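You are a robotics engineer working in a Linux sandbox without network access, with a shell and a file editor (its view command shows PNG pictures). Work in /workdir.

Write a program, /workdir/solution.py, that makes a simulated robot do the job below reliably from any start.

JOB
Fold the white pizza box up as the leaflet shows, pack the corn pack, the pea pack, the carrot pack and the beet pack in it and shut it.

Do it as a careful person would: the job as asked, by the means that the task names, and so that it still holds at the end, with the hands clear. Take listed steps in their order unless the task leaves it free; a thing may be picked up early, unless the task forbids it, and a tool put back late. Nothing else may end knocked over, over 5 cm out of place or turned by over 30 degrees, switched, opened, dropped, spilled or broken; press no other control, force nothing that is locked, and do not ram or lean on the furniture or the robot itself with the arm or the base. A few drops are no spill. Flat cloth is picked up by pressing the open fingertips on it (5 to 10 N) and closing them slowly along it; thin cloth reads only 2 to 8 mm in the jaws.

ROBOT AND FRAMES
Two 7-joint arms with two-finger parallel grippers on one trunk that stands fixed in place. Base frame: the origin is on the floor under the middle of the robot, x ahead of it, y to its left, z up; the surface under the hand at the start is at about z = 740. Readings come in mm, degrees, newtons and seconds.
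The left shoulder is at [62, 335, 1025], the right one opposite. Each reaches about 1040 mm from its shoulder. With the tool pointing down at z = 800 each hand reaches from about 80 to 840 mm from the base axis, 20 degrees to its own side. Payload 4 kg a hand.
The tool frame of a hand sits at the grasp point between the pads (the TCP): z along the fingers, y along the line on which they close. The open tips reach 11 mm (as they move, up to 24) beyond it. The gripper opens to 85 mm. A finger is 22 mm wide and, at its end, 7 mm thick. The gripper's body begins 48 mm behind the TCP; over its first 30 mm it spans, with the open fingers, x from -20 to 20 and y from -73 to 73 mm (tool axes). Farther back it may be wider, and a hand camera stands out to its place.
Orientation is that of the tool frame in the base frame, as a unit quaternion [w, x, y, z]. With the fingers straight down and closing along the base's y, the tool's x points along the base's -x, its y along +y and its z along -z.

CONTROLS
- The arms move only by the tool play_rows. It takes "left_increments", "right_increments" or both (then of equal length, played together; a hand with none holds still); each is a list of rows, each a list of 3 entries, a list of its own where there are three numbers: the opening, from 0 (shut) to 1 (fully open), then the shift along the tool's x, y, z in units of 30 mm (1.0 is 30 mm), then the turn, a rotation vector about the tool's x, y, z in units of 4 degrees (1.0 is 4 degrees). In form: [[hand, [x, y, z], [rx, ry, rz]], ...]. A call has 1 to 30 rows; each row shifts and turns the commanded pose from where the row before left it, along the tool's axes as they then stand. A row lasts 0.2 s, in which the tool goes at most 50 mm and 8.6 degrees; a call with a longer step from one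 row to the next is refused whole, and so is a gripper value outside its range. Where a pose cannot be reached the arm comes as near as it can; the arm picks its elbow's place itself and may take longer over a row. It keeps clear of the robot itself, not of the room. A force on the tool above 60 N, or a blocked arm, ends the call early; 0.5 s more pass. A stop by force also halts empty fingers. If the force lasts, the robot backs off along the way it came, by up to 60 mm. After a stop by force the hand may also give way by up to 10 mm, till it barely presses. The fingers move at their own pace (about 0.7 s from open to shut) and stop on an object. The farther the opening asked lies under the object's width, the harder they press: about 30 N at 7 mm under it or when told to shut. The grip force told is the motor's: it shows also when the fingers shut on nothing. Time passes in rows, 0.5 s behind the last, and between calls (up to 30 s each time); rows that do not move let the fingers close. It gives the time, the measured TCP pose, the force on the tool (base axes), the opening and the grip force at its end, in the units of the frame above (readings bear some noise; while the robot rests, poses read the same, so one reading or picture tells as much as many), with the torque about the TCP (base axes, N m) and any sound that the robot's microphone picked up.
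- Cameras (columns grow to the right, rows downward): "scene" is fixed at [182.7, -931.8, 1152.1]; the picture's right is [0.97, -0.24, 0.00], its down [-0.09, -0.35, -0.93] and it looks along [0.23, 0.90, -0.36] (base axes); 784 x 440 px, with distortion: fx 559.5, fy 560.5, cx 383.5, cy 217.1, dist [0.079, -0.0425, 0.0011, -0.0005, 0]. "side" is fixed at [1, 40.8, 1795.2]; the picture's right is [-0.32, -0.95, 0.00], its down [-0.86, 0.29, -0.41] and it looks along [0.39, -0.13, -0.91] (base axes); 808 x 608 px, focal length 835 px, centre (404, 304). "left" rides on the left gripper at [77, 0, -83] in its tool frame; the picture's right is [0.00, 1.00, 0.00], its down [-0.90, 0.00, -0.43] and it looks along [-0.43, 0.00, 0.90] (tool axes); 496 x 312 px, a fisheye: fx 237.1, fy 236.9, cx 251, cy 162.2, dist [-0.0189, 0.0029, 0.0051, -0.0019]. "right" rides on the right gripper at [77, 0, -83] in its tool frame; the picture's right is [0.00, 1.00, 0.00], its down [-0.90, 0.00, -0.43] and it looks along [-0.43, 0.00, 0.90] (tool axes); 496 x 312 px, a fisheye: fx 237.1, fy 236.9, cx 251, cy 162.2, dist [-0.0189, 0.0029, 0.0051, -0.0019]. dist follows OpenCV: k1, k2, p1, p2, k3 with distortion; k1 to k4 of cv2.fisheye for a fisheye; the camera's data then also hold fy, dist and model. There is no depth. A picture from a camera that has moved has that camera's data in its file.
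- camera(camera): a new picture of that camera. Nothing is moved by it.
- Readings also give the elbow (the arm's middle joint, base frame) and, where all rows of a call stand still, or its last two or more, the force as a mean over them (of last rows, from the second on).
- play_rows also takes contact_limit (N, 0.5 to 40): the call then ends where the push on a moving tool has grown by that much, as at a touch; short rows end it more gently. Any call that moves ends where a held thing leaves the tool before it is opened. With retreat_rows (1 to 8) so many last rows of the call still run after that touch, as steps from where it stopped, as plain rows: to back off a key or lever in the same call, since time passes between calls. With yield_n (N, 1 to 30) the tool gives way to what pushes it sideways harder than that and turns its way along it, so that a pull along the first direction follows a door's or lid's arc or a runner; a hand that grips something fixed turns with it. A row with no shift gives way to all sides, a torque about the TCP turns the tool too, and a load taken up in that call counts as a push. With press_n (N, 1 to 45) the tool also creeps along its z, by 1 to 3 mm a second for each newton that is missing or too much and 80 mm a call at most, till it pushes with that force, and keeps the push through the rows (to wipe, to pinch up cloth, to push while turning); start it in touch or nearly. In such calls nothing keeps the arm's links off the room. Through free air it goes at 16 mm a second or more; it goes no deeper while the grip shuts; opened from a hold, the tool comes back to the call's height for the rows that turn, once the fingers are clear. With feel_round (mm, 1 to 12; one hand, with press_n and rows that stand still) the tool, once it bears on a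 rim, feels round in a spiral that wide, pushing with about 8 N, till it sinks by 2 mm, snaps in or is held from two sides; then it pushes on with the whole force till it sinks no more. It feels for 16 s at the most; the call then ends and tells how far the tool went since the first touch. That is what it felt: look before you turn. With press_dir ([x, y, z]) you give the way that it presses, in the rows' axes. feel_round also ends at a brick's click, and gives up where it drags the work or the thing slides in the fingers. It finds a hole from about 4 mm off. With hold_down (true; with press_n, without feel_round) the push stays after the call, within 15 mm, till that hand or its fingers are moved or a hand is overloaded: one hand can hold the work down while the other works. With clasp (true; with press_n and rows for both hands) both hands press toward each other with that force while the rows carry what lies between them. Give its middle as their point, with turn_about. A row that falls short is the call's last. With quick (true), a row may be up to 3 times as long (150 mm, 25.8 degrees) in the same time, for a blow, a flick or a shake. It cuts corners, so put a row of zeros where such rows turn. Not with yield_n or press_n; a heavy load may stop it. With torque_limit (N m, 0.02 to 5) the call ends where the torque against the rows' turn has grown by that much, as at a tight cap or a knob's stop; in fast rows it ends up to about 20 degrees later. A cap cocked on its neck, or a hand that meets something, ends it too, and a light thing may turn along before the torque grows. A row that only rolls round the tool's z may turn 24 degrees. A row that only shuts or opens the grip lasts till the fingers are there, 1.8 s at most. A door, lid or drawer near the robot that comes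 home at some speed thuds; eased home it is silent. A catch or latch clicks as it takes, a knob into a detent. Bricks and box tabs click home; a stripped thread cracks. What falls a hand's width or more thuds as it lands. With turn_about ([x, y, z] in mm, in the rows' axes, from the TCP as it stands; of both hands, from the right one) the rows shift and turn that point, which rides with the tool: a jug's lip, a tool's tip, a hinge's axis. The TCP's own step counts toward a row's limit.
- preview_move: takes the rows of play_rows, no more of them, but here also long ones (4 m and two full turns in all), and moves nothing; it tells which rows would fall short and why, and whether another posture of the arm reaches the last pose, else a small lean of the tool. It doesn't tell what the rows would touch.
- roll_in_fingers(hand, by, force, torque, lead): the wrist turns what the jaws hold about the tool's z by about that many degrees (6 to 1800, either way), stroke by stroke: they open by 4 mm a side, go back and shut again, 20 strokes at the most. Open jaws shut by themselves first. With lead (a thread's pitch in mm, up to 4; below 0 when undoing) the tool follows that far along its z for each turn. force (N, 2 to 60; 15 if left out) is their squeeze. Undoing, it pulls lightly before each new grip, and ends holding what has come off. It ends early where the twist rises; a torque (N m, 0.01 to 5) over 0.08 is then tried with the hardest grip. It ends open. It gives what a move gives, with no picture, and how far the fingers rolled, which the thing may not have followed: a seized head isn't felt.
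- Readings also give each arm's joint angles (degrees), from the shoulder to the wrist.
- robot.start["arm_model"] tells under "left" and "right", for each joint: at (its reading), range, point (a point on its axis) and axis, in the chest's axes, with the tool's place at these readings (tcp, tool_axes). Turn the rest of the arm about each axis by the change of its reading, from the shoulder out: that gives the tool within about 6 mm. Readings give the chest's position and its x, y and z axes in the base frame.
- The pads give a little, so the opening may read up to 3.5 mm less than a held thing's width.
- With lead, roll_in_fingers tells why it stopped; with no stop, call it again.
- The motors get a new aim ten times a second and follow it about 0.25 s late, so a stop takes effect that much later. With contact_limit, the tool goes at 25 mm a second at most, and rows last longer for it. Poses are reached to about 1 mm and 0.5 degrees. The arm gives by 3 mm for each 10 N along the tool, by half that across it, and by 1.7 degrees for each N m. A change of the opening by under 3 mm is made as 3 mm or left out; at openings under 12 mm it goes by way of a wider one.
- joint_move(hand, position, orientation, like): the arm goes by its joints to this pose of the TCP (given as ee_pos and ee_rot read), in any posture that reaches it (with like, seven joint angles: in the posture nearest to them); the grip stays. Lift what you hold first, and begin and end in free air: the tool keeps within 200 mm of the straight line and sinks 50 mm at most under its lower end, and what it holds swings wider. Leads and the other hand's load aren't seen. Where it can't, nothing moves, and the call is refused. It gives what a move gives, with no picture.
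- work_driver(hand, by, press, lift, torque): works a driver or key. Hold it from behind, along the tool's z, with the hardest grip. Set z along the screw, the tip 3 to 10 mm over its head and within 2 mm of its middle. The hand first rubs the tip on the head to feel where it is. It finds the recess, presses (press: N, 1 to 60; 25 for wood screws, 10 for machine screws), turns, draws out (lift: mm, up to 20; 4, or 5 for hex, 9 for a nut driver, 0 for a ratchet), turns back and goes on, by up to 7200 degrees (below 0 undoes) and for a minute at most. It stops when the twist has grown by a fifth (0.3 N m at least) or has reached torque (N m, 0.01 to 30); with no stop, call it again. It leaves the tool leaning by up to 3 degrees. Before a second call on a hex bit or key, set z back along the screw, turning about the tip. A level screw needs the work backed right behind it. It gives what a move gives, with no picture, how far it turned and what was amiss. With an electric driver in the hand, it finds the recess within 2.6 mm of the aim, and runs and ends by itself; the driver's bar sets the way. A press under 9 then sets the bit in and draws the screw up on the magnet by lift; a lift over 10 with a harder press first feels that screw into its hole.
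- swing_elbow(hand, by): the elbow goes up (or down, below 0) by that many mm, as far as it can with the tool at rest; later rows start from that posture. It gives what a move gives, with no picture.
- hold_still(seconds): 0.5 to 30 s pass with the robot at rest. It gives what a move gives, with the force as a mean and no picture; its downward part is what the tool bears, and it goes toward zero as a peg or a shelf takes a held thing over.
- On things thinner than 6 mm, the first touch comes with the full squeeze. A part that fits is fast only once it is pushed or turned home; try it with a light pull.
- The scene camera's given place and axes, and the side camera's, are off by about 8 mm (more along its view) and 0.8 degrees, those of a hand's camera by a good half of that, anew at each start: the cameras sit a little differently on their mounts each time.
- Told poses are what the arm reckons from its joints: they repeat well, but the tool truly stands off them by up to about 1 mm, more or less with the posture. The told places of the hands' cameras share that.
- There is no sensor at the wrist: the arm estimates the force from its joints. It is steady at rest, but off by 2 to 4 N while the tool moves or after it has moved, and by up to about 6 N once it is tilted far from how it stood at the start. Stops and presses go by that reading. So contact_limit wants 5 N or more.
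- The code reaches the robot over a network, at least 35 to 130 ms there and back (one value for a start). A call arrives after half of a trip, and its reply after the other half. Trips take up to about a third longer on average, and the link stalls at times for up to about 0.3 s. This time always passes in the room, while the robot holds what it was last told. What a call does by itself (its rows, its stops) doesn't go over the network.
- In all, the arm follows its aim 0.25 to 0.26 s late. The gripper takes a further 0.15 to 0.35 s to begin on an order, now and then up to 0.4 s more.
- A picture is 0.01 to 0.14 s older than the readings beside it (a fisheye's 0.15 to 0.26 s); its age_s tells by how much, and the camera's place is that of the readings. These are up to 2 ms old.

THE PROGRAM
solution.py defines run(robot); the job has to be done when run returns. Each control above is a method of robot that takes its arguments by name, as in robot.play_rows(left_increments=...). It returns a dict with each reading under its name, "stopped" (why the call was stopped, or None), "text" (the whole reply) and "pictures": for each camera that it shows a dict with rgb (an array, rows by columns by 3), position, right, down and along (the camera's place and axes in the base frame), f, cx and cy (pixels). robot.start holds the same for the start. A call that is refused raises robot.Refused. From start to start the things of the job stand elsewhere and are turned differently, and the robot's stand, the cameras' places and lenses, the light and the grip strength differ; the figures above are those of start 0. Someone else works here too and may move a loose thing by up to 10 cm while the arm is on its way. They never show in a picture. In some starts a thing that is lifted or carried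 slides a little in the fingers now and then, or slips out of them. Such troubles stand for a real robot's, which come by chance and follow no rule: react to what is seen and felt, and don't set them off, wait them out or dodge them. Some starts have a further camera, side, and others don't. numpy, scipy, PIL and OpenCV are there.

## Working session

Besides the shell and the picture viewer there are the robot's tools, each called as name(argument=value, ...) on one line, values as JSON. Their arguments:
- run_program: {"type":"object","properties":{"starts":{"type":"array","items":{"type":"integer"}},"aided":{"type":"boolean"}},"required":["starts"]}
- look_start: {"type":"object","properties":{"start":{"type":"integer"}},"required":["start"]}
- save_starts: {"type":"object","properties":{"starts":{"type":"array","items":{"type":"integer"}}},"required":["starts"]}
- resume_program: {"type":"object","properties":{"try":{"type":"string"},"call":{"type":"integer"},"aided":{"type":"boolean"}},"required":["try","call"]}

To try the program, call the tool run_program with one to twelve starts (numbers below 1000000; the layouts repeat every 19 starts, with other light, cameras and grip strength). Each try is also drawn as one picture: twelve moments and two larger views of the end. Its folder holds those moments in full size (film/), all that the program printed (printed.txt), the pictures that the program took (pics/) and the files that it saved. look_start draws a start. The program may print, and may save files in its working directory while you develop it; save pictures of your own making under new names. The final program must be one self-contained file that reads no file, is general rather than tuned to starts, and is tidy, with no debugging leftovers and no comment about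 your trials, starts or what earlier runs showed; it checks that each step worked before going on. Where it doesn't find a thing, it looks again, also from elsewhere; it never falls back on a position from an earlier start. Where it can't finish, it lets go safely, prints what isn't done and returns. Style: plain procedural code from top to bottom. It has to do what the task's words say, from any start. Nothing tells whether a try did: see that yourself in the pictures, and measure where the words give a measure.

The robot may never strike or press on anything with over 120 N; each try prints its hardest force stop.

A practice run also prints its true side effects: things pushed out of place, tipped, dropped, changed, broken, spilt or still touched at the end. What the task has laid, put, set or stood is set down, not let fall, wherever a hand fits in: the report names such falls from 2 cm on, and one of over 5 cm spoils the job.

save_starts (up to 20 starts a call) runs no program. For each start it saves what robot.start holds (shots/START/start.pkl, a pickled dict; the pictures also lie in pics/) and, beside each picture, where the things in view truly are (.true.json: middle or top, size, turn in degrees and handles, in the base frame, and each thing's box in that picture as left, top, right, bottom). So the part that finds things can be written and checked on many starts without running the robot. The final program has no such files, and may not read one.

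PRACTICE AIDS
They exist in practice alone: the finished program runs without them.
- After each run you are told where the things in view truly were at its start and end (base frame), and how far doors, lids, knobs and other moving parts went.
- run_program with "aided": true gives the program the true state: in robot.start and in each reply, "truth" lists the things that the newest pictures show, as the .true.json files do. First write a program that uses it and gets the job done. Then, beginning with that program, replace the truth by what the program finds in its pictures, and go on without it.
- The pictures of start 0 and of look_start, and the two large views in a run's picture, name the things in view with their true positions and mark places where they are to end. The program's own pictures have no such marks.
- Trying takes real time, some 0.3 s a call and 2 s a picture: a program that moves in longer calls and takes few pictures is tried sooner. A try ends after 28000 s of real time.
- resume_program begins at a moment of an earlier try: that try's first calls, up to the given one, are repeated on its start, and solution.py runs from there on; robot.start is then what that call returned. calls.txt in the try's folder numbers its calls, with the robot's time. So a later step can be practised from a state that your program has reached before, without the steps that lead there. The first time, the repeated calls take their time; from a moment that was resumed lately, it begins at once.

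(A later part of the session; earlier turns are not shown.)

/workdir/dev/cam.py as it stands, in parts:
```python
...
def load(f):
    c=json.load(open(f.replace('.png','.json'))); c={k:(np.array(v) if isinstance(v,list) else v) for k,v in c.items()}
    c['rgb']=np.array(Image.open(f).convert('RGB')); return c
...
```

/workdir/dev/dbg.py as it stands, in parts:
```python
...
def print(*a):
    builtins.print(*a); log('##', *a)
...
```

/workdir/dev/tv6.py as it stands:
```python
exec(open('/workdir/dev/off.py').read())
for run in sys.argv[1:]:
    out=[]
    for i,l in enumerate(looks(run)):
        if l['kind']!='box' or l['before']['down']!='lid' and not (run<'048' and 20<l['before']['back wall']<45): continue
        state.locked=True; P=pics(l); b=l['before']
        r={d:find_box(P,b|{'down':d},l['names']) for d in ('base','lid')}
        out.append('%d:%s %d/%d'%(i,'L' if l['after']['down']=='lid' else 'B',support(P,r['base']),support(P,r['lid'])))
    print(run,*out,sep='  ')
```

run_program(starts=[118,119,120,121,123,125,128], aided=true)

```text
start 118: the program ran to its end; ended at 855 s after 541 calls; force stops 0; side effects: none; picture: runs/049_start118/film.png
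truly, at the start (base frame, mm): white pizza box middle [426.0, -132.0, 741.0], turned -169.0 degrees; corn pack middle [408.0, 160.0, 753.0], turned 21.0 degrees; white pizza box inside top [426.0, -133.0, 743.0], turned -169.0 degrees; pea pack middle [482.0, 185.0, 753.0], turned 16.0 degrees; carrot pack middle [378.0, 252.0, 753.0], turned 14.0 degrees; beet pack middle [452.0, 276.0, 753.0], turned 20.0 degrees; pack tray middle [430.0, 218.0, 745.0], turned 18.0 degrees; white pizza box back wall middle [447.0, -241.0, 741.0], turned to -0.0 degrees (shut 90.0, open 0.0); white pizza box left side middle [530.0, -112.0, 741.0], turned to -0.0 degrees (shut 90.0, open 0.0); white pizza box right side middle [321.0, -152.0, 741.0], turned to 0.0 degrees (shut 90.0, open 0.0); white pizza box front wall middle [405.0, -22.0, 741.0], turned to -0.0 degrees (shut 90.0, open 0.0); white pizza box left back ear middle [551.0, -221.0, 741.0], turned to 0.0 degrees (shut 90.0, open 0.0); white pizza box right back ear middle [342.0, -261.0, 741.0], turned to 0.0 degrees (shut 90.0, open 0.0); white pizza box wall top middle [399.0, 6.0, 741.0], turned to -0.0 degrees (shut 90.0, open 0.0); white pizza box left front ear middle [509.0, -1.0, 741.0], turned to -0.0 degrees (shut 90.0, open 0.0); white pizza box right front ear middle [300.0, -41.0, 741.0], turned to -0.0 degrees (shut 90.0, open 0.0)
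truly, at the end (base frame, mm): white pizza box middle [421.0, -42.0, 741.0], turned 180.0 degrees; corn pack middle [385.0, -77.0, 752.0], turned 91.0 degrees; white pizza box inside top [421.0, -44.0, 743.0], turned 180.0 degrees; pea pack middle [454.0, -75.0, 752.0], turned 91.0 degrees; carrot pack middle [386.0, -12.0, 752.0], turned 90.0 degrees; beet pack middle [455.0, -12.0, 752.0], turned 90.0 degrees; white pizza box wall top middle [421.0, 41.0, 792.0], turned to 88.2 degrees (shut 90.0, open 0.0); white pizza box lid middle [421.0, -50.0, 788.0], turned to 94.4 degrees (shut 90.0, open 0.0); white pizza box inner wall middle [421.0, 37.0, 767.0], turned to 91.0 degrees (shut 90.0, open 0.0); white pizza box front wall middle [421.0, 44.0, 767.0], turned to 89.4 degrees (shut 90.0, open 0.0); white pizza box lid flap middle [421.0, 33.0, 765.0], turned to 85.3 degrees (shut 90.0, open 0.0); white pizza box right front ear middle [369.0, 41.0, 767.0], turned to 89.6 degrees (shut 90.0, open 0.0); white pizza box left front ear middle [474.0, 41.0, 767.0], turned to 89.6 degrees (shut 90.0, open 0.0); white pizza box right lid wing middle [346.0, -47.0, 769.0], turned to 96.3 degrees (shut 90.0, open 0.0); white pizza box right side middle [340.0, -42.0, 767.0], turned to 89.7 degrees (shut 90.0, open 0.0); white pizza box left lid wing middle [496.0, -47.0, 769.0], turned to 97.6 degrees (shut 90.0, open 0.0)
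truly, parts that move: white pizza box back wall turns from 90 (shut) to 0 (open) degrees: -0 at the start, -0.7 to 90.6 on the way, 87.6 at the end; white pizza box left side turns from 90 (shut) to 0 (open) degrees: -0 at the start, -0 to 141.6 on the way, 89.7 at the end; white pizza box right side turns from 90 (shut) to 0 (open) degrees: 0 at the start, 0 to 141 on the way, 89.7 at the end; white pizza box front wall turns from 90 (shut) to 0 (open) degrees: -0 at the start, -0 to 91.6 on the way, 89.4 at the end; white pizza box left back ear turns from 90 (shut) to 0 (open) degrees: 0 at the start, -14.6 to 156.2 on the way, 89.4 at the end; white pizza box right back ear turns from 90 (shut) to 0 (open) degrees: 0 at the start, -13.4 to 158.3 on the way, 89.4 at the end; white pizza box wall top turns from 90 (shut) to 0 (open) degrees: -0 at the start, -0 to 95.3 on the way, 88.2 at the end; white pizza box left front ear turns from 90 (shut) to 0 (open) degrees: -0 at the start, -14.6 to 156.7 on the way, 89.6 at the end
The box is folded, packed and shut.

start 119: the program ran to its end; ended at 855 s after 507 calls; force stops 0; side effects: none; picture: runs/049_start119/film.png
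truly, at the start (base frame, mm): white pizza box middle [419.0, -124.0, 741.0], turned -167.0 degrees; corn pack middle [320.0, 223.0, 753.0], turned -2.0 degrees; white pizza box inside top [419.0, -126.0, 743.0], turned -167.0 degrees; pea pack middle [397.0, 216.0, 753.0], turned -7.0 degrees; carrot pack middle [328.0, 318.0, 753.0], turned -9.0 degrees; beet pack middle [406.0, 312.0, 753.0], turned -3.0 degrees; white pizza box left front ear middle [498.0, 9.0, 741.0], turned to -0.0 degrees (shut 90.0, open 0.0); white pizza box front wall middle [394.0, -15.0, 741.0], turned to -0.0 degrees (shut 90.0, open 0.0); white pizza box left side middle [523.0, -100.0, 741.0], turned to -0.0 degrees (shut 90.0, open 0.0); white pizza box wall top middle [388.0, 13.0, 741.0], turned to -0.0 degrees (shut 90.0, open 0.0); white pizza box inner wall middle [382.0, 40.0, 741.0], turned to 0.0 degrees (shut 90.0, open 0.0); white pizza box right front ear middle [290.0, -38.0, 741.0], turned to -0.0 degrees (shut 90.0, open 0.0); white pizza box right side middle [315.0, -148.0, 741.0], turned to -0.0 degrees (shut 90.0, open 0.0); box folding leaflet middle [725.0, -84.0, 873.0], turned -90.0 degrees; white pizza box left back ear middle [547.0, -209.0, 741.0], turned to 0.0 degrees (shut 90.0, open 0.0); white pizza box back wall middle [444.0, -233.0, 741.0], turned to -0.0 degrees (shut 90.0, open 0.0)
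truly, at the end (base frame, mm): white pizza box middle [427.0, -41.0, 741.0], turned -179.0 degrees; corn pack middle [396.0, -74.0, 752.0], turned -89.0 degrees; white pizza box inside top [427.0, -43.0, 743.0], turned -179.0 degrees; pea pack middle [464.0, -74.0, 752.0], turned -88.0 degrees; carrot pack middle [395.0, -10.0, 752.0], turned -89.0 degrees; beet pack middle [462.0, -10.0, 752.0], turned -90.0 degrees; white pizza box wall top middle [427.0, 43.0, 792.0], turned to 89.8 degrees (shut 90.0, open 0.0); white pizza box lid middle [428.0, -48.0, 789.0], turned to 94.0 degrees (shut 90.0, open 0.0); white pizza box inner wall middle [427.0, 39.0, 767.0], turned to 89.3 degrees (shut 90.0, open 0.0); white pizza box front wall middle [427.0, 46.0, 767.0], turned to 89.4 degrees (shut 90.0, open 0.0); white pizza box lid flap middle [427.0, 34.0, 766.0], turned to 85.8 degrees (shut 90.0, open 0.0); white pizza box right front ear middle [374.0, 42.0, 767.0], turned to 89.6 degrees (shut 90.0, open 0.0); white pizza box left front ear middle [479.0, 43.0, 767.0], turned to 89.6 degrees (shut 90.0, open 0.0); white pizza box right lid wing middle [352.0, -46.0, 770.0], turned to 95.7 degrees (shut 90.0, open 0.0); white pizza box right side middle [346.0, -42.0, 767.0], turned to 89.7 degrees (shut 90.0, open 0.0); white pizza box left lid wing middle [502.0, -44.0, 770.0], turned to 96.6 degrees (shut 90.0, open 0.0)
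truly, parts that move: white pizza box left front ear turns from 90 (shut) to 0 (open) degrees: -0 at the start, -13.8 to 156.8 on the way, 89.6 at the end; white pizza box front wall turns from 90 (shut) to 0 (open) degrees: -0 at the start, -0 to 91.9 on the way, 89.4 at the end; white pizza box left side turns from 90 (shut) to 0 (open) degrees: -0 at the start, -0 to 141.2 on the way, 89.7 at the end; white pizza box wall top turns from 90 (shut) to 0 (open) degrees: -0 at the start, -0 to 95.2 on the way, 89.8 at the end; white pizza box inner wall turns from 90 (shut) to 0 (open) degrees: 0 at the start, 0 to 117.9 on the way, 89.3 at the end; white pizza box right front ear turns from 90 (shut) to 0 (open) degrees: -0 at the start, -13 to 156.5 on the way, 89.6 at the end; white pizza box right side turns from 90 (shut) to 0 (open) degrees: -0 at the start, -0 to 140.8 on the way, 89.7 at the end; white pizza box left back ear turns from 90 (shut) to 0 (open) degrees: 0 at the start, -13.8 to 157.5 on the way, 89.4 at the end
The box is folded, packed and shut.

start 120: the program ran to its end; ended at 876 s after 532 calls; force stops 0; side effects: none; picture: runs/049_start120/film.png
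truly, at the start (base frame, mm): white pizza box middle [337.0, -162.0, 741.0], turned 178.0 degrees; corn pack middle [379.0, 330.0, 753.0], turned -159.0 degrees; white pizza box inside top [337.0, -164.0, 743.0], turned 178.0 degrees; pea pack middle [305.0, 305.0, 753.0], turned -164.0 degrees; carrot pack middle [409.0, 239.0, 753.0], turned -166.0 degrees; beet pack middle [335.0, 214.0, 753.0], turned -160.0 degrees; box folding leaflet middle [643.0, -182.0, 873.0], turned -85.0 degrees; white pizza box left front ear middle [448.0, -54.0, 741.0], turned to -0.0 degrees (shut 90.0, open 0.0); white pizza box left side middle [444.0, -167.0, 741.0], turned to -0.0 degrees (shut 90.0, open 0.0); white pizza box front wall middle [342.0, -51.0, 741.0], turned to -0.0 degrees (shut 90.0, open 0.0); white pizza box wall top middle [343.0, -22.0, 741.0], turned to -0.0 degrees (shut 90.0, open 0.0); white pizza box inner wall middle [344.0, 6.0, 741.0], turned to -0.0 degrees (shut 90.0, open 0.0); white pizza box left back ear middle [439.0, -278.0, 741.0], turned to 0.0 degrees (shut 90.0, open 0.0); pack tray middle [357.0, 272.0, 745.0], turned -162.0 degrees; white pizza box back wall middle [332.0, -274.0, 741.0], turned to -0.0 degrees (shut 90.0, open 0.0); white pizza box right front ear middle [235.0, -46.0, 741.0], turned to -0.0 degrees (shut 90.0, open 0.0)
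truly, at the end (base frame, mm): white pizza box middle [416.0, -40.0, 741.0], turned 179.0 degrees; corn pack middle [385.0, -72.0, 752.0], turned -90.0 degrees; white pizza box inside top [416.0, -41.0, 743.0], turned 179.0 degrees; pea pack middle [452.0, -73.0, 752.0], turned -90.0 degrees; carrot pack middle [382.0, -8.0, 752.0], turned 89.0 degrees; beet pack middle [452.0, -9.0, 752.0], turned -89.0 degrees; white pizza box wall top middle [417.0, 44.0, 792.0], turned to 88.0 degrees (shut 90.0, open 0.0); white pizza box lid middle [416.0, -47.0, 789.0], turned to 94.0 degrees (shut 90.0, open 0.0); white pizza box inner wall middle [417.0, 40.0, 767.0], turned to 91.2 degrees (shut 90.0, open 0.0); white pizza box front wall middle [417.0, 47.0, 767.0], turned to 89.4 degrees (shut 90.0, open 0.0); white pizza box lid flap middle [417.0, 36.0, 766.0], turned to 85.7 degrees (shut 90.0, open 0.0); white pizza box right front ear middle [365.0, 44.0, 767.0], turned to 89.6 degrees (shut 90.0, open 0.0); white pizza box left front ear middle [469.0, 43.0, 767.0], turned to 89.6 degrees (shut 90.0, open 0.0); white pizza box right lid wing middle [341.0, -43.0, 770.0], turned to 95.7 degrees (shut 90.0, open 0.0); white pizza box right side middle [335.0, -39.0, 767.0], turned to 89.8 degrees (shut 90.0, open 0.0); white pizza box left lid wing middle [491.0, -45.0, 770.0], turned to 96.8 degrees (shut 90.0, open 0.0)
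truly, parts that move: white pizza box left front ear turns from 90 (shut) to 0 (open) degrees: -0 at the start, -15 to 155.2 on the way, 89.6 at the end; white pizza box left side turns from 90 (shut) to 0 (open) degrees: -0 at the start, -0 to 141.8 on the way, 89.8 at the end; white pizza box front wall turns from 90 (shut) to 0 (open) degrees: -0 at the start, -0 to 91.5 on the way, 89.4 at the end; white pizza box wall top turns from 90 (shut) to 0 (open) degrees: -0 at the start, -0 to 95.3 on the way, 88 at the end; white pizza box inner wall turns from 90 (shut) to 0 (open) degrees: -0 at the start, -0 to 119.4 on the way, 91.2 at the end; white pizza box left back ear turns from 90 (shut) to 0 (open) degrees: 0 at the start, -15 to 157.8 on the way, 89.4 at the end; white pizza box back wall turns from 90 (shut) to 0 (open) degrees: -0 at the start, -1.6 to 90.6 on the way, 87.6 at the end; white pizza box right front ear turns from 90 (shut) to 0 (open) degrees: -0 at the start, -13.9 to 156.8 on the way, 89.6 at the end
Setback: the carrot pack has slipped out
The box is folded, packed and shut.

start 121: the program ran to its end; ended at 834 s after 529 calls; force stops 0; side effects: none; picture: runs/049_start121/film.png
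truly, at the start (base frame, mm): white pizza box middle [341.0, -147.0, 741.0], turned -180.0 degrees; corn pack middle [390.0, 159.0, 753.0], turned 71.0 degrees; white pizza box inside top [341.0, -149.0, 743.0], turned -180.0 degrees; pea pack middle [419.0, 232.0, 753.0], turned 66.0 degrees; carrot pack middle [301.0, 195.0, 753.0], turned 64.0 degrees; beet pack middle [330.0, 267.0, 753.0], turned 70.0 degrees; white pizza box left front ear middle [447.0, -34.0, 741.0], turned to -0.0 degrees (shut 90.0, open 0.0); white pizza box left side middle [448.0, -147.0, 741.0], turned to -0.0 degrees (shut 90.0, open 0.0); white pizza box front wall middle [341.0, -35.0, 741.0], turned to -0.0 degrees (shut 90.0, open 0.0); white pizza box wall top middle [341.0, -7.0, 741.0], turned to -0.0 degrees (shut 90.0, open 0.0); white pizza box inner wall middle [341.0, 21.0, 741.0], turned to 0.0 degrees (shut 90.0, open 0.0); box folding leaflet middle [708.0, -167.0, 873.0], turned -110.0 degrees; white pizza box left back ear middle [448.0, -258.0, 741.0], turned to 0.0 degrees (shut 90.0, open 0.0); white pizza box right front ear middle [234.0, -35.0, 741.0], turned to -0.0 degrees (shut 90.0, open 0.0); white pizza box back wall middle [341.0, -259.0, 741.0], turned to -0.0 degrees (shut 90.0, open 0.0); white pizza box right side middle [234.0, -148.0, 741.0], turned to -0.0 degrees (shut 90.0, open 0.0)
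truly, at the end (base frame, mm): white pizza box middle [421.0, -44.0, 741.0], turned -179.0 degrees; corn pack middle [386.0, -78.0, 752.0], turned 91.0 degrees; white pizza box inside top [421.0, -46.0, 743.0], turned -179.0 degrees; pea pack middle [455.0, -77.0, 752.0], turned 91.0 degrees; carrot pack middle [385.0, -14.0, 752.0], turned 90.0 degrees; beet pack middle [453.0, -15.0, 752.0], turned 91.0 degrees; white pizza box wall top middle [421.0, 39.0, 792.0], turned to 87.8 degrees (shut 90.0, open 0.0); white pizza box lid middle [421.0, -51.0, 789.0], turned to 93.9 degrees (shut 90.0, open 0.0); white pizza box inner wall middle [421.0, 36.0, 767.0], turned to 91.4 degrees (shut 90.0, open 0.0); white pizza box front wall middle [421.0, 43.0, 767.0], turned to 89.4 degrees (shut 90.0, open 0.0); white pizza box lid flap middle [421.0, 31.0, 767.0], turned to 85.8 degrees (shut 90.0, open 0.0); white pizza box right front ear middle [368.0, 39.0, 767.0], turned to 89.6 degrees (shut 90.0, open 0.0); white pizza box left front ear middle [473.0, 40.0, 767.0], turned to 89.6 degrees (shut 90.0, open 0.0); white pizza box right lid wing middle [346.0, -49.0, 770.0], turned to 95.0 degrees (shut 90.0, open 0.0); white pizza box right side middle [340.0, -45.0, 767.0], turned to 89.7 degrees (shut 90.0, open 0.0); white pizza box left lid wing middle [497.0, -48.0, 770.0], turned to 94.4 degrees (shut 90.0, open 0.0)
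truly, parts that move: white pizza box left front ear turns from 90 (shut) to 0 (open) degrees: -0 at the start, -17.8 to 156.4 on the way, 89.6 at the end; white pizza box left side turns from 90 (shut) to 0 (open) degrees: -0 at the start, -0 to 142.5 on the way, 89.8 at the end; white pizza box front wall turns from 90 (shut) to 0 (open) degrees: -0 at the start, -0 to 91.2 on the way, 89.4 at the end; white pizza box wall top turns from 90 (shut) to 0 (open) degrees: -0 at the start, -0 to 95.3 on the way, 87.8 at the end; white pizza box inner wall turns from 90 (shut) to 0 (open) degrees: 0 at the start, 0 to 120.8 on the way, 91.4 at the end; white pizza box left back ear turns from 90 (shut) to 0 (open) degrees: 0 at the start, -17.8 to 156.4 on the way, 89.4 at the end; white pizza box right front ear turns from 90 (shut) to 0 (open) degrees: -0 at the start, -14.6 to 157.7 on the way, 89.6 at the end; white pizza box back wall turns from 90 (shut) to 0 (open) degrees: -0 at the start, -1.4 to 90.6 on the way, 87.6 at the end
Setback: the pea pack has slipped out
The box is folded, packed and shut.

start 123: the program ran to its end; ended at 718 s after 450 calls; force stops 0; side effects: none; picture: runs/049_start123/film.png
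truly, at the start (base frame, mm): white pizza box middle [350.0, -94.0, 741.0], turned -165.0 degrees; corn pack middle [276.0, 314.0, 753.0], turned -86.0 degrees; white pizza box inside top [351.0, -96.0, 743.0], turned -165.0 degrees; pea pack middle [277.0, 236.0, 753.0], turned -91.0 degrees; carrot pack middle [372.0, 315.0, 753.0], turned -93.0 degrees; beet pack middle [373.0, 237.0, 753.0], turned -87.0 degrees; white pizza box front wall middle [321.0, 14.0, 741.0], turned to -0.0 degrees (shut 90.0, open 0.0); white pizza box left front ear middle [424.0, 42.0, 741.0], turned to -0.0 degrees (shut 90.0, open 0.0); white pizza box wall top middle [314.0, 41.0, 741.0], turned to -0.0 degrees (shut 90.0, open 0.0); white pizza box left side middle [453.0, -66.0, 741.0], turned to -0.0 degrees (shut 90.0, open 0.0); white pizza box inner wall middle [306.0, 68.0, 741.0], turned to 0.0 degrees (shut 90.0, open 0.0); white pizza box right front ear middle [218.0, -13.0, 741.0], turned to -0.0 degrees (shut 90.0, open 0.0); white pizza box right side middle [247.0, -122.0, 741.0], turned to -0.0 degrees (shut 90.0, open 0.0); white pizza box back wall middle [380.0, -202.0, 741.0], turned to -0.0 degrees (shut 90.0, open 0.0); white pizza box left back ear middle [482.0, -174.0, 741.0], turned to 0.0 degrees (shut 90.0, open 0.0); box folding leaflet middle [660.0, -98.0, 873.0], turned -79.0 degrees
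truly, at the end (base frame, mm): white pizza box middle [424.0, -42.0, 741.0], turned 180.0 degrees; corn pack middle [276.0, 314.0, 753.0], turned -86.0 degrees; white pizza box inside top [424.0, -44.0, 743.0], turned 180.0 degrees; pea pack middle [277.0, 236.0, 753.0], turned -91.0 degrees; carrot pack middle [372.0, 315.0, 753.0], turned -93.0 degrees; beet pack middle [373.0, 237.0, 753.0], turned -87.0 degrees; white pizza box lid flap middle [423.0, -291.0, 899.0], turned to 54.7 degrees (shut 90.0, open 0.0); white pizza box lid middle [423.0, -230.0, 826.0], turned to -0.3 degrees (shut 90.0, open 0.0); white pizza box right lid wing middle [348.0, -220.0, 843.0], turned to 95.9 degrees (shut 90.0, open 0.0); white pizza box left lid wing middle [498.0, -221.0, 843.0], turned to 97.5 degrees (shut 90.0, open 0.0); pack tray middle [324.0, 276.0, 745.0], turned -89.0 degrees; white pizza box back wall middle [424.0, -148.0, 758.0], turned to 40.2 degrees (shut 90.0, open 0.0); white pizza box right back ear middle [370.0, -126.0, 767.0], turned to 88.0 degrees (shut 90.0, open 0.0); white pizza box left back ear middle [477.0, -127.0, 767.0], turned to 88.0 degrees (shut 90.0, open 0.0); white pizza box right front ear middle [373.0, 41.0, 767.0], turned to 89.6 degrees (shut 90.0, open 0.0); white pizza box wall top middle [425.0, 41.0, 792.0], turned to 89.8 degrees (shut 90.0, open 0.0)
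truly, parts that move: white pizza box front wall turns from 90 (shut) to 0 (open) degrees: -0 at the start, -0 to 91.6 on the way, 89.4 at the end; white pizza box left front ear turns from 90 (shut) to 0 (open) degrees: -0 at the start, -16.9 to 157.6 on the way, 89.6 at the end; white pizza box wall top turns from 90 (shut) to 0 (open) degrees: -0 at the start, -0 to 95.3 on the way, 89.8 at the end; white pizza box left side turns from 90 (shut) to 0 (open) degrees: -0 at the start, -0 to 142.2 on the way, 89.8 at the end; white pizza box inner wall turns from 90 (shut) to 0 (open) degrees: 0 at the start, 0 to 119.4 on the way, 89.4 at the end; white pizza box right front ear turns from 90 (shut) to 0 (open) degrees: -0 at the start, -14.9 to 156.8 on the way, 89.6 at the end; white pizza box right side turns from 90 (shut) to 0 (open) degrees: -0 at the start, -0 to 141.7 on the way, 89.8 at the end; white pizza box back wall turns from 90 (shut) to 0 (open) degrees: -0 at the start, -1.8 to 90.4 on the way, 40.2 at the end
Setback: the arm was stopped: stopped in row 2 (left hand): the arm was blocked (upper arm on something outside); the commanded pose is now the measured one
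Setback: the arm was stopped: stopped in row 2 (left hand): the arm was blocked (upper arm on something outside); the commanded pose is now the measured one
Setback: the arm was stopped: stopped in row 3 (left hand): the arm was blocked (upper arm on something outside); the commanded pose is now the measured one
Setback: the arm was stopped: stopped in row 2 (left hand): the arm was blocked (upper arm on something outside); the commanded pose is now the measured one
Giving up: it went wrong again and again. Not done: pack the corn pack, pack the pea pack, pack the carrot pack, pack the beet pack, shut the lid

start 125: the program ran to its end; ended at 1223 s after 736 calls; force stops 0; side effects: none; picture: runs/049_start125/film.png
truly, at the start (base frame, mm): white pizza box middle [415.0, -205.0, 741.0], turned 161.0 degrees; corn pack middle [314.0, 223.0, 753.0], turned -106.0 degrees; white pizza box inside top [414.0, -207.0, 743.0], turned 161.0 degrees; pea pack middle [289.0, 149.0, 753.0], turned -111.0 degrees; carrot pack middle [405.0, 193.0, 753.0], turned -113.0 degrees; beet pack middle [380.0, 119.0, 753.0], turned -107.0 degrees; pack tray middle [347.0, 171.0, 745.0], turned -109.0 degrees; white pizza box front wall middle [451.0, -99.0, 741.0], turned to -0.0 degrees (shut 90.0, open 0.0); white pizza box wall top middle [460.0, -72.0, 741.0], turned to -0.0 degrees (shut 90.0, open 0.0); white pizza box inner wall middle [469.0, -46.0, 741.0], turned to 0.0 degrees (shut 90.0, open 0.0); box folding leaflet middle [686.0, -164.0, 873.0], turned -96.0 degrees; white pizza box left front ear middle [552.0, -133.0, 741.0], turned to -0.0 degrees (shut 90.0, open 0.0); white pizza box right front ear middle [350.0, -64.0, 741.0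], turned to -0.0 degrees (shut 90.0, open 0.0); white pizza box left side middle [516.0, -239.0, 741.0], turned to -0.0 degrees (shut 90.0, open 0.0); white pizza box right side middle [314.0, -171.0, 741.0], turned to -0.0 degrees (shut 90.0, open 0.0); white pizza box back wall middle [379.0, -311.0, 741.0], turned to -0.0 degrees (shut 90.0, open 0.0)
truly, at the end (base frame, mm): white pizza box middle [423.0, -43.0, 741.0], turned -180.0 degrees; corn pack middle [390.0, -75.0, 752.0], turned -89.0 degrees; white pizza box inside top [423.0, -45.0, 743.0], turned -180.0 degrees; pea pack middle [459.0, -75.0, 752.0], turned -89.0 degrees; carrot pack middle [389.0, -12.0, 752.0], turned -89.0 degrees; beet pack middle [459.0, -12.0, 752.0], turned -90.0 degrees; white pizza box wall top middle [422.0, 41.0, 792.0], turned to 90.5 degrees (shut 90.0, open 0.0); white pizza box lid middle [423.0, -50.0, 789.0], turned to 94.2 degrees (shut 90.0, open 0.0); white pizza box inner wall middle [422.0, 37.0, 767.0], turned to 88.7 degrees (shut 90.0, open 0.0); white pizza box front wall middle [422.0, 44.0, 767.0], turned to 89.4 degrees (shut 90.0, open 0.0); white pizza box lid flap middle [422.0, 32.0, 766.0], turned to 85.6 degrees (shut 90.0, open 0.0); white pizza box right front ear middle [370.0, 40.0, 767.0], turned to 89.6 degrees (shut 90.0, open 0.0); white pizza box left front ear middle [475.0, 41.0, 767.0], turned to 89.6 degrees (shut 90.0, open 0.0); white pizza box right lid wing middle [348.0, -48.0, 770.0], turned to 96.8 degrees (shut 90.0, open 0.0); white pizza box right side middle [341.0, -43.0, 767.0], turned to 89.8 degrees (shut 90.0, open 0.0); white pizza box left lid wing middle [497.0, -47.0, 770.0], turned to 96.6 degrees (shut 90.0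, open 0.0)
truly, parts that move: white pizza box front wall turns from 90 (shut) to 0 (open) degrees: -0 at the start, -0 to 90.9 on the way, 89.4 at the end; white pizza box wall top turns from 90 (shut) to 0 (open) degrees: -0 at the start, -0 to 97.3 on the way, 90.5 at the end; white pizza box inner wall turns from 90 (shut) to 0 (open) degrees: 0 at the start, 0 to 109 on the way, 88.7 at the end; white pizza box left front ear turns from 90 (shut) to 0 (open) degrees: -0 at the start, -17.5 to 156.2 on the way, 89.6 at the end; white pizza box right front ear turns from 90 (shut) to 0 (open) degrees: -0 at the start, -19 to 156.6 on the way, 89.6 at the end; white pizza box left side turns from 90 (shut) to 0 (open) degrees: -0 at the start, -0 to 142.4 on the way, 89.8 at the end; white pizza box right side turns from 90 (shut) to 0 (open) degrees: -0 at the start, -0 to 143 on the way, 89.8 at the end; white pizza box back wall turns from 90 (shut) to 0 (open) degrees: -0 at the start, -1.2 to 90.6 on the way, 87.6 at the end
Setback: the tabs of the front wall have not clicked home
Setback: the tabs of the front wall have not clicked home
Setback: the tabs of the front wall have not clicked home
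Setback: the left arm is at the end of its reach
The box is folded, packed and shut.

start 128: the program ran to its end; ended at 861 s after 537 calls; force stops 0; side effects: none; picture: runs/049_start128/film.png
truly, at the start (base frame, mm): white pizza box middle [483.0, -72.0, 741.0], turned 180.0 degrees; corn pack middle [463.0, 331.0, 753.0], turned -167.0 degrees; white pizza box inside top [483.0, -74.0, 743.0], turned 180.0 degrees; pea pack middle [386.0, 318.0, 753.0], turned -172.0 degrees; carrot pack middle [478.0, 237.0, 753.0], turned -174.0 degrees; beet pack middle [401.0, 224.0, 753.0], turned -168.0 degrees; white pizza box right side middle [376.0, -72.0, 741.0], turned to -0.0 degrees (shut 90.0, open 0.0); white pizza box back wall middle [483.0, -184.0, 741.0], turned to -0.0 degrees (shut 90.0, open 0.0); pack tray middle [432.0, 278.0, 745.0], turned -170.0 degrees; white pizza box front wall middle [483.0, 40.0, 741.0], turned to -0.0 degrees (shut 90.0, open 0.0); white pizza box right back ear middle [376.0, -183.0, 741.0], turned to 0.0 degrees (shut 90.0, open 0.0); white pizza box left side middle [589.0, -72.0, 741.0], turned to -0.0 degrees (shut 90.0, open 0.0); white pizza box right front ear middle [376.0, 40.0, 741.0], turned to -0.0 degrees (shut 90.0, open 0.0); white pizza box wall top middle [483.0, 68.0, 741.0], turned to -0.0 degrees (shut 90.0, open 0.0); white pizza box left back ear middle [589.0, -183.0, 741.0], turned to 0.0 degrees (shut 90.0, open 0.0); white pizza box inner wall middle [483.0, 96.0, 741.0], turned to 0.0 degrees (shut 90.0, open 0.0)
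truly, at the end (base frame, mm): white pizza box middle [420.0, -41.0, 741.0], turned -180.0 degrees; corn pack middle [388.0, -75.0, 752.0], turned -89.0 degrees; white pizza box inside top [420.0, -42.0, 743.0], turned -180.0 degrees; pea pack middle [457.0, -74.0, 752.0], turned -90.0 degrees; carrot pack middle [388.0, -11.0, 752.0], turned -90.0 degrees; beet pack middle [455.0, -11.0, 752.0], turned -89.0 degrees; white pizza box wall top middle [420.0, 43.0, 792.0], turned to 87.5 degrees (shut 90.0, open 0.0); white pizza box lid middle [420.0, -48.0, 789.0], turned to 93.9 degrees (shut 90.0, open 0.0); white pizza box inner wall middle [420.0, 39.0, 767.0], turned to 91.6 degrees (shut 90.0, open 0.0); white pizza box front wall middle [420.0, 46.0, 767.0], turned to 89.4 degrees (shut 90.0, open 0.0); white pizza box lid flap middle [420.0, 35.0, 767.0], turned to 85.8 degrees (shut 90.0, open 0.0); white pizza box right front ear middle [367.0, 43.0, 767.0], turned to 89.6 degrees (shut 90.0, open 0.0); white pizza box left front ear middle [472.0, 43.0, 767.0], turned to 89.6 degrees (shut 90.0, open 0.0); white pizza box right lid wing middle [344.0, -45.0, 770.0], turned to 94.2 degrees (shut 90.0, open 0.0); white pizza box right side middle [338.0, -41.0, 767.0], turned to 89.7 degrees (shut 90.0, open 0.0); white pizza box left lid wing middle [495.0, -45.0, 770.0], turned to 96.5 degrees (shut 90.0, open 0.0)
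truly, parts that move: white pizza box right side turns from 90 (shut) to 0 (open) degrees: -0 at the start, -0 to 140.7 on the way, 89.7 at the end; white pizza box back wall turns from 90 (shut) to 0 (open) degrees: -0 at the start, -1.7 to 90.6 on the way, 87.6 at the end; white pizza box front wall turns from 90 (shut) to 0 (open) degrees: -0 at the start, -0 to 91.9 on the way, 89.4 at the end; white pizza box right back ear turns from 90 (shut) to 0 (open) degrees: 0 at the start, -12.8 to 156.9 on the way, 89.4 at the end; white pizza box left side turns from 90 (shut) to 0 (open) degrees: -0 at the start, -0 to 140.4 on the way, 89.7 at the end; white pizza box right front ear turns from 90 (shut) to 0 (open) degrees: -0 at the start, -12.9 to 156.7 on the way, 89.6 at the end; white pizza box wall top turns from 90 (shut) to 0 (open) degrees: -0 at the start, -0 to 95.3 on the way, 87.5 at the end; white pizza box left back ear turns from 90 (shut) to 0 (open) degrees: 0 at the start, -12 to 158.1 on the way, 89.4 at the end
The box is folded, packed and shut.
```

```bash
cd /workdir; ./rv 049; ./lg 123 | grep -m1 -B7 -A6 blocked | cut -c1-150; ./lg 125 'roll_inner|press_tabs|##|FRW:' | cut -c1-140 | head -40
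```

```text
049_start118 drags 6 elbow 0 BW:-0,32,26,40 | P55 pea None
049_start119 drags 3 elbow 0 BW:-0,32,25,40 | P46 corn 0.52; P50 pea 0.62; P54 carrot 0.60; P58 beet 0.65
049_start120 drags 4 elbow 0 BW:0,32,25,40 | P51 pea None; L68 LID+12
049_start121 drags 4 elbow 0 BW:-0,32,25,40 | L17 err -2.6,-0.1/0.4; L35 NW-7; L67 LID+8
049_start123 drags 5 elbow 487 BW:-0,32,26,40 | P49 corn None; P50 corn None; P51 corn 0.70; P52 corn 0.66
049_start125 drags 7 elbow 0 FRW:-0,49,55,61,60 BW:-0,32,25,40 | L33 FRW+14; L38 FRW+8; L43 FRW+8; L59 err 2.6,128.8/0.8; 606 991s rock_onto_base:6 REACH; 607 991s rock_onto_base:6 REACH; 608 992s rock_onto_base:6 REACH; P72 carrot None; L82 LID+15
049_start128 drags 6 elbow 371 BW:0,32,26,40 | 
  PACK 49 corn pack None None 
433 693s seek_pack:4 L tip 85,-272,199 F -2,-1,-1 w85.1  
  PACK 50 corn pack None None 
435 697s seek_pack:4 L tip 24,-93,199 F 2,-0,-2 w85.1  
  PACK 51 corn pack 273.4,314.4/96 s0.70 err -2.6,0.4/2 
437 701s take_pack:3 L tip 153,-358,83 F -2,0,-0 w66.3 BW=40 
  PACK 52 corn pack 274.1,313.8/94 s0.66 err -1.9,-0.2/0 
439 706s take_pack:9 L tip 147,-362,90 F 0,-0,-1 w66.3 ELBOW 474  STOP stopped in row 2 (left hand): the arm was blocked (upper arm on something outsi
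## Setback: the arm was stopped: stopped in row 2 (left hand): the arm was blocked (upper arm on something outside); the commanded pose is now the mea
440 707s let_go:10 R tip -0,320,250 F -1,-0,-0 w84.8 ELBOW 474  
441 710s let_go:10 L tip 148,-358,184 F -0,-1,-0 w66.3 ELBOW 487  
442 711s overview:5 L tip 149,-357,192 F -1,-0,-1 w66.3 ELBOW 486  STOP stopped in row 2 (left hand): the arm was blocked (upper arm on something outs
## Setback: the arm was stopped: stopped in row 2 (left hand): the arm was blocked (upper arm on something outside); the commanded pose is now the mea
443 712s let_go:10 R tip 1,321,251 F 0,0,0 w84.8 ELBOW 486  
  LOOK 27 419.9,-156.9/179.3 moved 0.6 FRW:-0  err -0.1,-0.9/0.3   (0.7s) 
  LOOK 28 420.5,-156.6/179.5 moved 1.1 FRW:49  err -0.5,0.4/0.5   (0.7s) 
238 363s roll_inner_wall:5 L tip -50,-198,121 F -2,-2,1 w85.1 q 8,38,-1,111,-68,49,48 box=421,-157/180/t0 
239 364s roll_inner_wall:6 L tip -50,-192,50 F 0,-1,1 w46.5  
240 367s roll_inner_wall:7 L tip -51,-83,63 F -1,-5,-1 w47.1 FFE=92 NFE=92 FRW=91 WT=11 IW=28 
241 369s roll_inner_wall:8 L tip -50,-70,40 F 0,-3,4 w47.1 FFE=97 NFE=98 WT=60 IW=34 
242 371s roll_inner_wall:10 L tip -50,-68,38 F 1,0,3 w38.0 FS=86 NS=86 FFE=95 NFE=95 WT=62 IW=47 box=421,-157/179/t0 STOP stopped in row 5 (
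243 372s roll_inner_wall:10 L tip -50,-70,34 F -1,1,4 w37.5 R tip -0,25,7 F 0,3,30 w0.0 FFE=94 NFE=94 FRW=90 WT=67 IW=51 
244 374s roll_inner_wall:10 L tip -50,-74,31 F -0,-2,4 w28.1 FS=88 NS=88 FFE=90 NFE=90 FRW=88 WT=78 IW=59 
245 376s roll_inner_wall:10 L tip -50,-79,30 F 0,0,2 w19.6 WT=80 IW=77 box=421,-157/180/t0 STOP stopped in row 3 (left hand): the held thing
246 377s roll_inner_wall:10 L tip -50,-81,29 F -1,4,3 w19.1 R tip 0,25,7 F 2,2,31 w0.0 FFE=89 NFE=89 IW=81 box=421,-156/180/t0 
247 378s roll_inner_wall:10 L tip -50,-81,28 F 2,0,11 w15.2 FFE=90 NFE=90 FRW=89 IW=86 
248 380s press_tabs_home:5 R tip 61,-79,69 F -4,1,0 w0.0 IW=87 
249 381s press_tabs_home:6 R tip 63,-79,54 F -1,0,1 w0.0  
250 382s press_tabs_home:9 R tip 62,-79,53 F -0,4,13 w0.0  
251 383s press_tabs_home:9 R tip 62,-79,53 F 1,4,17 w0.0  
252 384s press_tabs_home:9 R tip 62,-80,53 F 1,4,20 w0.0  
253 385s press_tabs_home:10 L tip -50,-81,28 F 2,0,12 w15.2  
254 386s press_tabs_home:11 R tip 62,-80,52 F 3,7,34 w0.0  
255 389s press_tabs_home:12 L tip -51,-81,28 F -1,-1,-1 w16.1 FS=89 NS=89 WT=82 IW=85 box=421,-156/179/t0 
256 390s press_tabs_home:9 R tip 62,-80,52 F 1,1,22 w0.0 IW=84 
257 390s press_tabs_home:9 R tip 61,-80,52 F 0,1,20 w0.0  
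258 392s press_tabs_home:10 L tip -51,-81,28 F -0,-1,-1 w15.2  
259 393s press_tabs_home:11 R tip 61,-80,52 F 3,4,43 w0.0  
260 395s press_tabs_home:12 L tip -50,-82,28 F 1,-1,-1 w16.3 WT=84 IW=81 
261 396s press_tabs_home:9 R tip 61,-80,52 F 0,2,22 w0.0  
262 398s press_tabs_home:10 L tip -50,-81,28 F 1,-2,0 w15.6 IW=82 
263 399s press_tabs_home:11 R tip 61,-80,52 F 3,6,46 w0.0  
264 402s press_tabs_home:12 L tip -50,-81,28 F 0,-2,1 w16.3 WT=86 IW=78 box=422,-156/179/t0 
265 402s press_tabs_home:15 R tip 61,-81,51 F 4,6,51 w0.0 BW=-1 
266 405s press_tabs_home:16 WT=87 IW=77 BW=0 box=422,-155/179/t0 
267 406s press_tabs_home:17 R tip 62,-79,79 F -2,1,-1 w0.0 WT=81 IW=85 box=423,-156/179/t0 
268 408s press_tabs_home:18 L tip -51,-82,29 F -1,-1,1 w40.5 FS=88 NS=88 FFE=89 NFE=89 FRW=86 WT=71 IW=68 box=423,-153/179/t0 
269 410s press_tabs_home:19 R tip -0,130,130 F -1,1,1 w85.1 WT=70 box=423,-152/180/t0 
270 412s press_tabs_home:20 L tip -50,-84,119 F -1,-1,-1 w40.5 FS=85 FFE=88 NFE=88 FRW=52 WT=50 IW=51 
271 414s press_tabs_home:21 L tip -1,-83,131 F -1,-2,-1 w40.5 q 47,39,-2,79,1,62,-48 NS=85 
## Setback: the tabs of the front wall have not clicked home
  LOOK 33 420.5,-121.5/180.3 moved 0.8 FRW:55  err -0.5,0.5/0.3 FFE+7 FRW+14 WT-50 IW-37  (0.7s) 
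308 469s roll_inner_wall:5 L tip -50,-198,122 F 1,-2,0 w85.1 q 6,37,3,113,-67,52,50  
309 471s roll_inner_wall:6 L tip -50,-191,49 F -2,-1,1 w46.5  
```

View /workdir/shots/9/pics/000_scene.png

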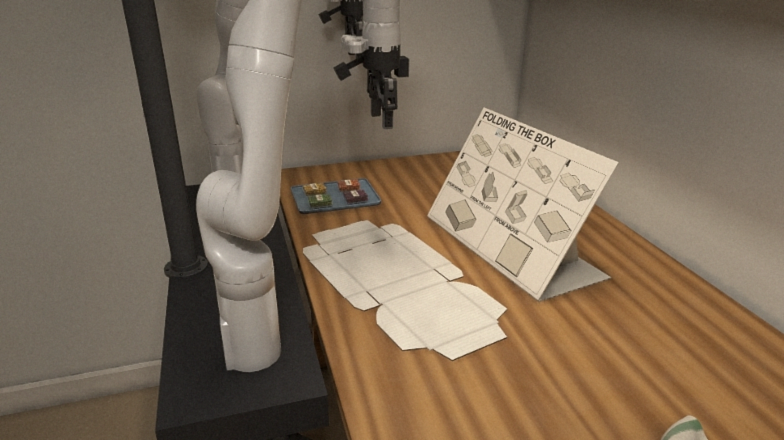

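```bash
cd /workdir && cat dev/arm.py | head -30; python3 - <<'EOF'
import pickle,json,glob,numpy as np
np.set_printoptions(suppress=True,precision=1,linewidth=200)
for s in (9,3):
    st=pickle.load(open(f'shots/{s}/start.pkl','rb')); m=st['arm_model']['left']
    P=np.array(m['point']); print(P[[1,3,5]].ravel(), m['tcp'], st['chest position'], np.linalg.norm(P[5]-m['tcp']), np.linalg.norm(P[1]-P[3]),np.linalg.norm(P[5]-P[3]))
for s in range(19):
    T={}
    for f in glob.glob(f'shots/{s}/pics/*.true.json'):
        j=json.load(open(f)); j=j if isinstance(j,list) else j.get('things',j)
        for t in j:
            if t['name'].endswith(' pack'): T[t['name']]=t['centre']
    print(s,[int(np.hypot(c[0]-62,c[1]-335)) for c in T.values()],end='; ')
EOF
echo; for s in 118 128; do ./lg $s 'roll_inner_wall:10|press_tabs_home:1[0-2]' | cut -c1-130 | head -10; done
```

```text
import pickle, numpy as np
from scipy.spatial.transform import Rotation as Rot
from scipy.optimize import least_squares
np.set_printoptions(suppress=True, precision=1, linewidth=200)
d=pickle.load(open('/workdir/shots/0/start.pkl','rb')); M=d['arm_model']; CH=np.array(d['chest position'])
def fk(h,q):
    m=M[h]; R=np.eye(3); t=np.zeros(3); pts=[]
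    for a,p,q0,qi in zip(m['axis'],m['point'],m['at'],q):
        p=np.array(p); pts.append(R@p+t+CH)
        Q=Rot.from_rotvec(np.array(a)*np.radians(qi-q0)).as_matrix()
        t=t+R@(p-Q@p); R=R@Q
    return R@m['tcp']+t+CH, R@np.array(m['tool_axes']).T, np.array(pts)
def ik(h,p,R,q0,j3=None):
    def f(q):
        a,B,_=fk(h,q)
        return np.r_[a-p,200*Rot.from_matrix(B@R.T).as_rotvec(), (q[2]-j3) if j3 is not None else 0.001*(q-q0)]
    r=np.array(M[h]['range']); s=least_squares(f,np.clip(q0,r[:,0]+1,r[:,1]-1),bounds=r.T)
    return s.x,np.abs(s.fun[:6]).max()
if __name__=='__main__':
    for s in range(19):
        d=pickle.load(open(f'/workdir/shots/{s}/start.pkl','rb'))
        print(s,*[(np.round(d[h+'_ee_pos']).astype(int).tolist(),np.round(d[h+'_joint angles']).astype(int).tolist()) for h in ('left','right')])
    def fr(a): a=np.radians(a); x=np.array([np.cos(a),np.sin(a),0]); z=np.array([0,0,-1.]); return np.column_stack([x,np.cross(z,x),z])
    for j3 in (-30,0,30):
        q,e=ik('left',[380,120,1000],fr(0),[30,30,0,90,0,60,0],j3); print('L',q,e,fk('left',q)[2][3])
        q,e=ik('right',[380,-300,1000],fr(0),[0,30,0,90,0,60,0],j3); print('R',q,e,fk('right',q)[2][3])
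[ 62.8 334.6   0.  179.1 269.8 399.2 431.4 454.8 367.6] [432.0, 454.2, 58.1] [-0.0, -0.1, 1024.9] 309.50116316421173 420.8151256787237 314.4500755286918
[ 58.2 335.1   0.  192.9 383.7 395.7 471.3 270.5 303.3] [471.7, 269.8, -6.2] [-0.0, -0.1, 1024.8] 309.50105007899407 420.8141394962864 314.4178112003198
0 [296, 332, 387, 416]; 1 [362, 385, 268, 299]; 2 [475, 442, 393, 354]; 3 [313, 299, 406, 396]; 4 [387, 445, 326, 394]; 5 [281, 355, 266, 344]; 6 [317, 244, 360, 298]; 7 [372, 371, 276, 276]; 8 [415, 486, 381, 457]; 9 [215, 236, 310, 326]; 10 [321, 390, 284, 360]; 11 [275, 293, 371, 384]; 12 [397, 322, 388, 310]; 13 [393, 390, 297, 295]; 14 [401, 324, 427, 356]; 15 [447, 410, 371, 325]; 16 [457, 429, 373, 338]; 17 [407, 345, 468, 415]; 18 [441, 364, 455, 379]; 
255 368s roll_inner_wall:10 L tip -51,-68,46 F 2,-2,3 w37.5 FFE=101 NFE=101 FRW=91 WT=52 IW=44 box=456,-125/181/t0 STOP stopped in
256 369s roll_inner_wall:10 L tip -51,-70,36 F -2,0,6 w38.0 R tip -1,25,7 F 3,9,37 w0.0 FS=85 NS=85 FFE=94 NFE=94 WT=55 IW=66 
257 370s roll_inner_wall:10 L tip -50,-72,33 F -1,-1,5 w28.5 FS=86 NS=86 FFE=92 NFE=92 FRW=90 WT=56 IW=79 
258 372s roll_inner_wall:10 L tip -50,-76,31 F 0,-1,1 w19.5 FS=87 NS=87 FFE=90 NFE=90 FRW=89 IW=99 box=455,-126/181/t0 STOP stoppe
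259 374s roll_inner_wall:10 L tip -50,-79,31 F -1,0,2 w19.2 R tip -2,25,8 F -1,2,1 w0.0 WT=53 IW=102 box=455,-123/181/t0 STOP stop
260 375s roll_inner_wall:10 L tip -50,-81,30 F -1,3,4 w18.8 R tip -2,25,7 F 2,7,37 w0.0 IW=107 box=456,-123/181/t0 
261 377s roll_inner_wall:10 L tip -51,-84,24 F 0,1,1 w14.0 FS=88 NS=88 FRW=90 WT=54 IW=116 box=456,-120/181/t0 STOP stopped in row
262 378s roll_inner_wall:10 L tip -51,-85,24 F 0,-3,1 w11.2 R tip -2,25,7 F 2,7,36 w0.0 IW=120 
268 389s press_tabs_home:10 L tip -51,-83,23 F -2,-1,1 w9.2 WT=62 IW=117 BW=0 
269 391s press_tabs_home:11 R tip 62,-80,53 F 4,6,32 w0.0 FS=89 NS=89 WT=82 IW=98 heard: click, click 
256 376s roll_inner_wall:10 L tip -52,-69,44 F 1,-5,16 w39.1 FS=84 FFE=103 NFE=105 WT=47 IW=51 
257 378s roll_inner_wall:10 L tip -52,-72,45 F 3,-7,22 w30.7 NS=85 FFE=100 NFE=101 FRW=91 WT=33 IW=76 
258 379s roll_inner_wall:10 L tip -51,-80,32 F -1,0,4 w17.7 FS=87 NS=87 FFE=90 NFE=90 FRW=89 WT=56 IW=102 
259 380s roll_inner_wall:10 L tip -51,-82,28 F 2,-3,11 w12.8 FRW=90 WT=59 IW=112 
264 387s press_tabs_home:10 L tip -51,-83,22 F -3,-1,4 w9.6 WT=73 box=441,-122/180/t0 
265 388s press_tabs_home:11 R tip 61,-80,54 F 7,5,34 w0.0 box=441,-121/180/t1 
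266 391s press_tabs_home:12 L tip -51,-82,22 F -2,1,1 w16.5 FS=89 NS=89 WT=91 IW=89 box=441,-120/180/t1 heard: click, click 
```

```bash
cd /workdir && python3 dev/tv6.py 049_start125 049_start118 049_start119; ./lg 125 'press_tabs_home:1[0-5]' | tail -14 | cut -c1-130;  ./lg 125 | grep -A10 'LOOK 59' | cut -c1-170
```

```text
049_start125  50:L 84/278  51:L 63/225  52:L 103/278  53:L 79/251  54:L 125/287  55:L 32/202  56:L 38/250  57:L 49/231  58:L 54/213  59:L 135/143  60:B 276/125
049_start118  37:L 142/331  38:L 71/214  39:L 96/324  40:L 58/293  41:L 47/310  42:L 58/262  43:L 72/290  44:L 72/274  45:L 106/255  46:B 323/229
049_start119  33:L 81/315  34:L 33/233  35:L 109/326  36:L 68/299  37:L 85/328  38:L 78/276  39:L 93/317  40:L 76/291  41:L 88/266  42:B 350/233
393 629s press_tabs_home:11 R tip 61,-80,53 F 4,7,43 w0.0  
394 631s press_tabs_home:12 L tip -50,-82,27 F 1,-0,-0 w16.1 WT=79 IW=90 BW=-1 
396 634s press_tabs_home:10 L tip -50,-82,27 F 1,-1,0 w14.7 WT=78 IW=90 
397 635s press_tabs_home:11 R tip 60,-81,53 F 6,7,48 w0.0 WT=79 
398 637s press_tabs_home:12 L tip -50,-82,27 F 1,-1,-0 w15.6 IW=89 BW=-1 
452 723s press_tabs_home:10 L tip -52,-83,23 F 2,-1,4 w12.0 IW=105 
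453 724s press_tabs_home:11 R tip 62,-80,53 F 3,5,30 w0.0  
454 725s press_tabs_home:11 R tip 62,-80,53 F 3,6,34 w0.0  
455 728s press_tabs_home:12 L tip -52,-83,24 F 2,-1,-1 w15.6 FRW=89 WT=71 IW=104 BW=-1 box=424,-109/180/t1 
458 732s press_tabs_home:10 L tip -52,-84,24 F 2,-3,-0 w9.9 FRW=90 WT=70 IW=109 
459 733s press_tabs_home:11 R tip 61,-80,52 F 3,7,38 w0.0 FS=89 NS=89 WT=84 IW=97 BW=-1 box=424,-111/180/t0 heard: click, click 
460 733s press_tabs_home:11 R tip 61,-80,51 F 4,8,44 w0.0 WT=91 IW=90 box=424,-110/180/t0 
461 736s press_tabs_home:12 L tip -52,-83,24 F 1,-2,-0 w15.6 FS=90 NS=90 FRW=89 WT=95 IW=85 box=424,-109/180/t1 
462 737s press_tabs_home:15 R tip 61,-81,51 F 4,8,48 w0.0  
  LOOK 59 424.6,83.8/180.8 moved 135.9  err 2.6,128.8/0.8 FLAP-16 ONBACK (4.2s) 
  SPOT 448.0 -44.0 mounts [ 5.1  2.8  3.1  0.2 -0.1 -0.5] [-0.6  0.9  1.1  0.2 -0.8 -0.3] [ 0.2  9.3 10.8 -0.1  0.  -0.3]
606 991s rock_onto_base:6 L tip 74,90,193 F 1,-1,-2 w40.0   out of reach, approached as far as the arm can: row 14 (row 14: the arm would meet the other arm; short by 5.0
607 991s rock_onto_base:6 L tip 74,90,194 F 1,-1,-2 w40.0   out of reach, approached as far as the arm can: row 1 (row 1: the arm would meet the other arm; short by 7.0 m
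608 992s rock_onto_base:6 L tip 74,90,194 F 1,-1,-2 w40.0   out of reach, approached as far as the arm can: row 1 (row 1: the arm would meet the other arm; short by 7.0 m
## Setback: the left arm is at the end of its reach
609 993s let_go:10 R tip 22,368,269 F 1,1,1 w84.9  
610 994s let_go:10 L tip 74,90,194 F 1,-1,-2 w40.0  
611 996s overview:5 L tip 73,90,243 F 0,-1,-1 w40.0  
612 996s overview:5 R tip 22,368,269 F 1,1,1 w84.9  
613 1000s overview:8 L tip 14,-86,258 F 1,-0,2 w40.0 q 21,5,-9,108,8,57,-34  
```

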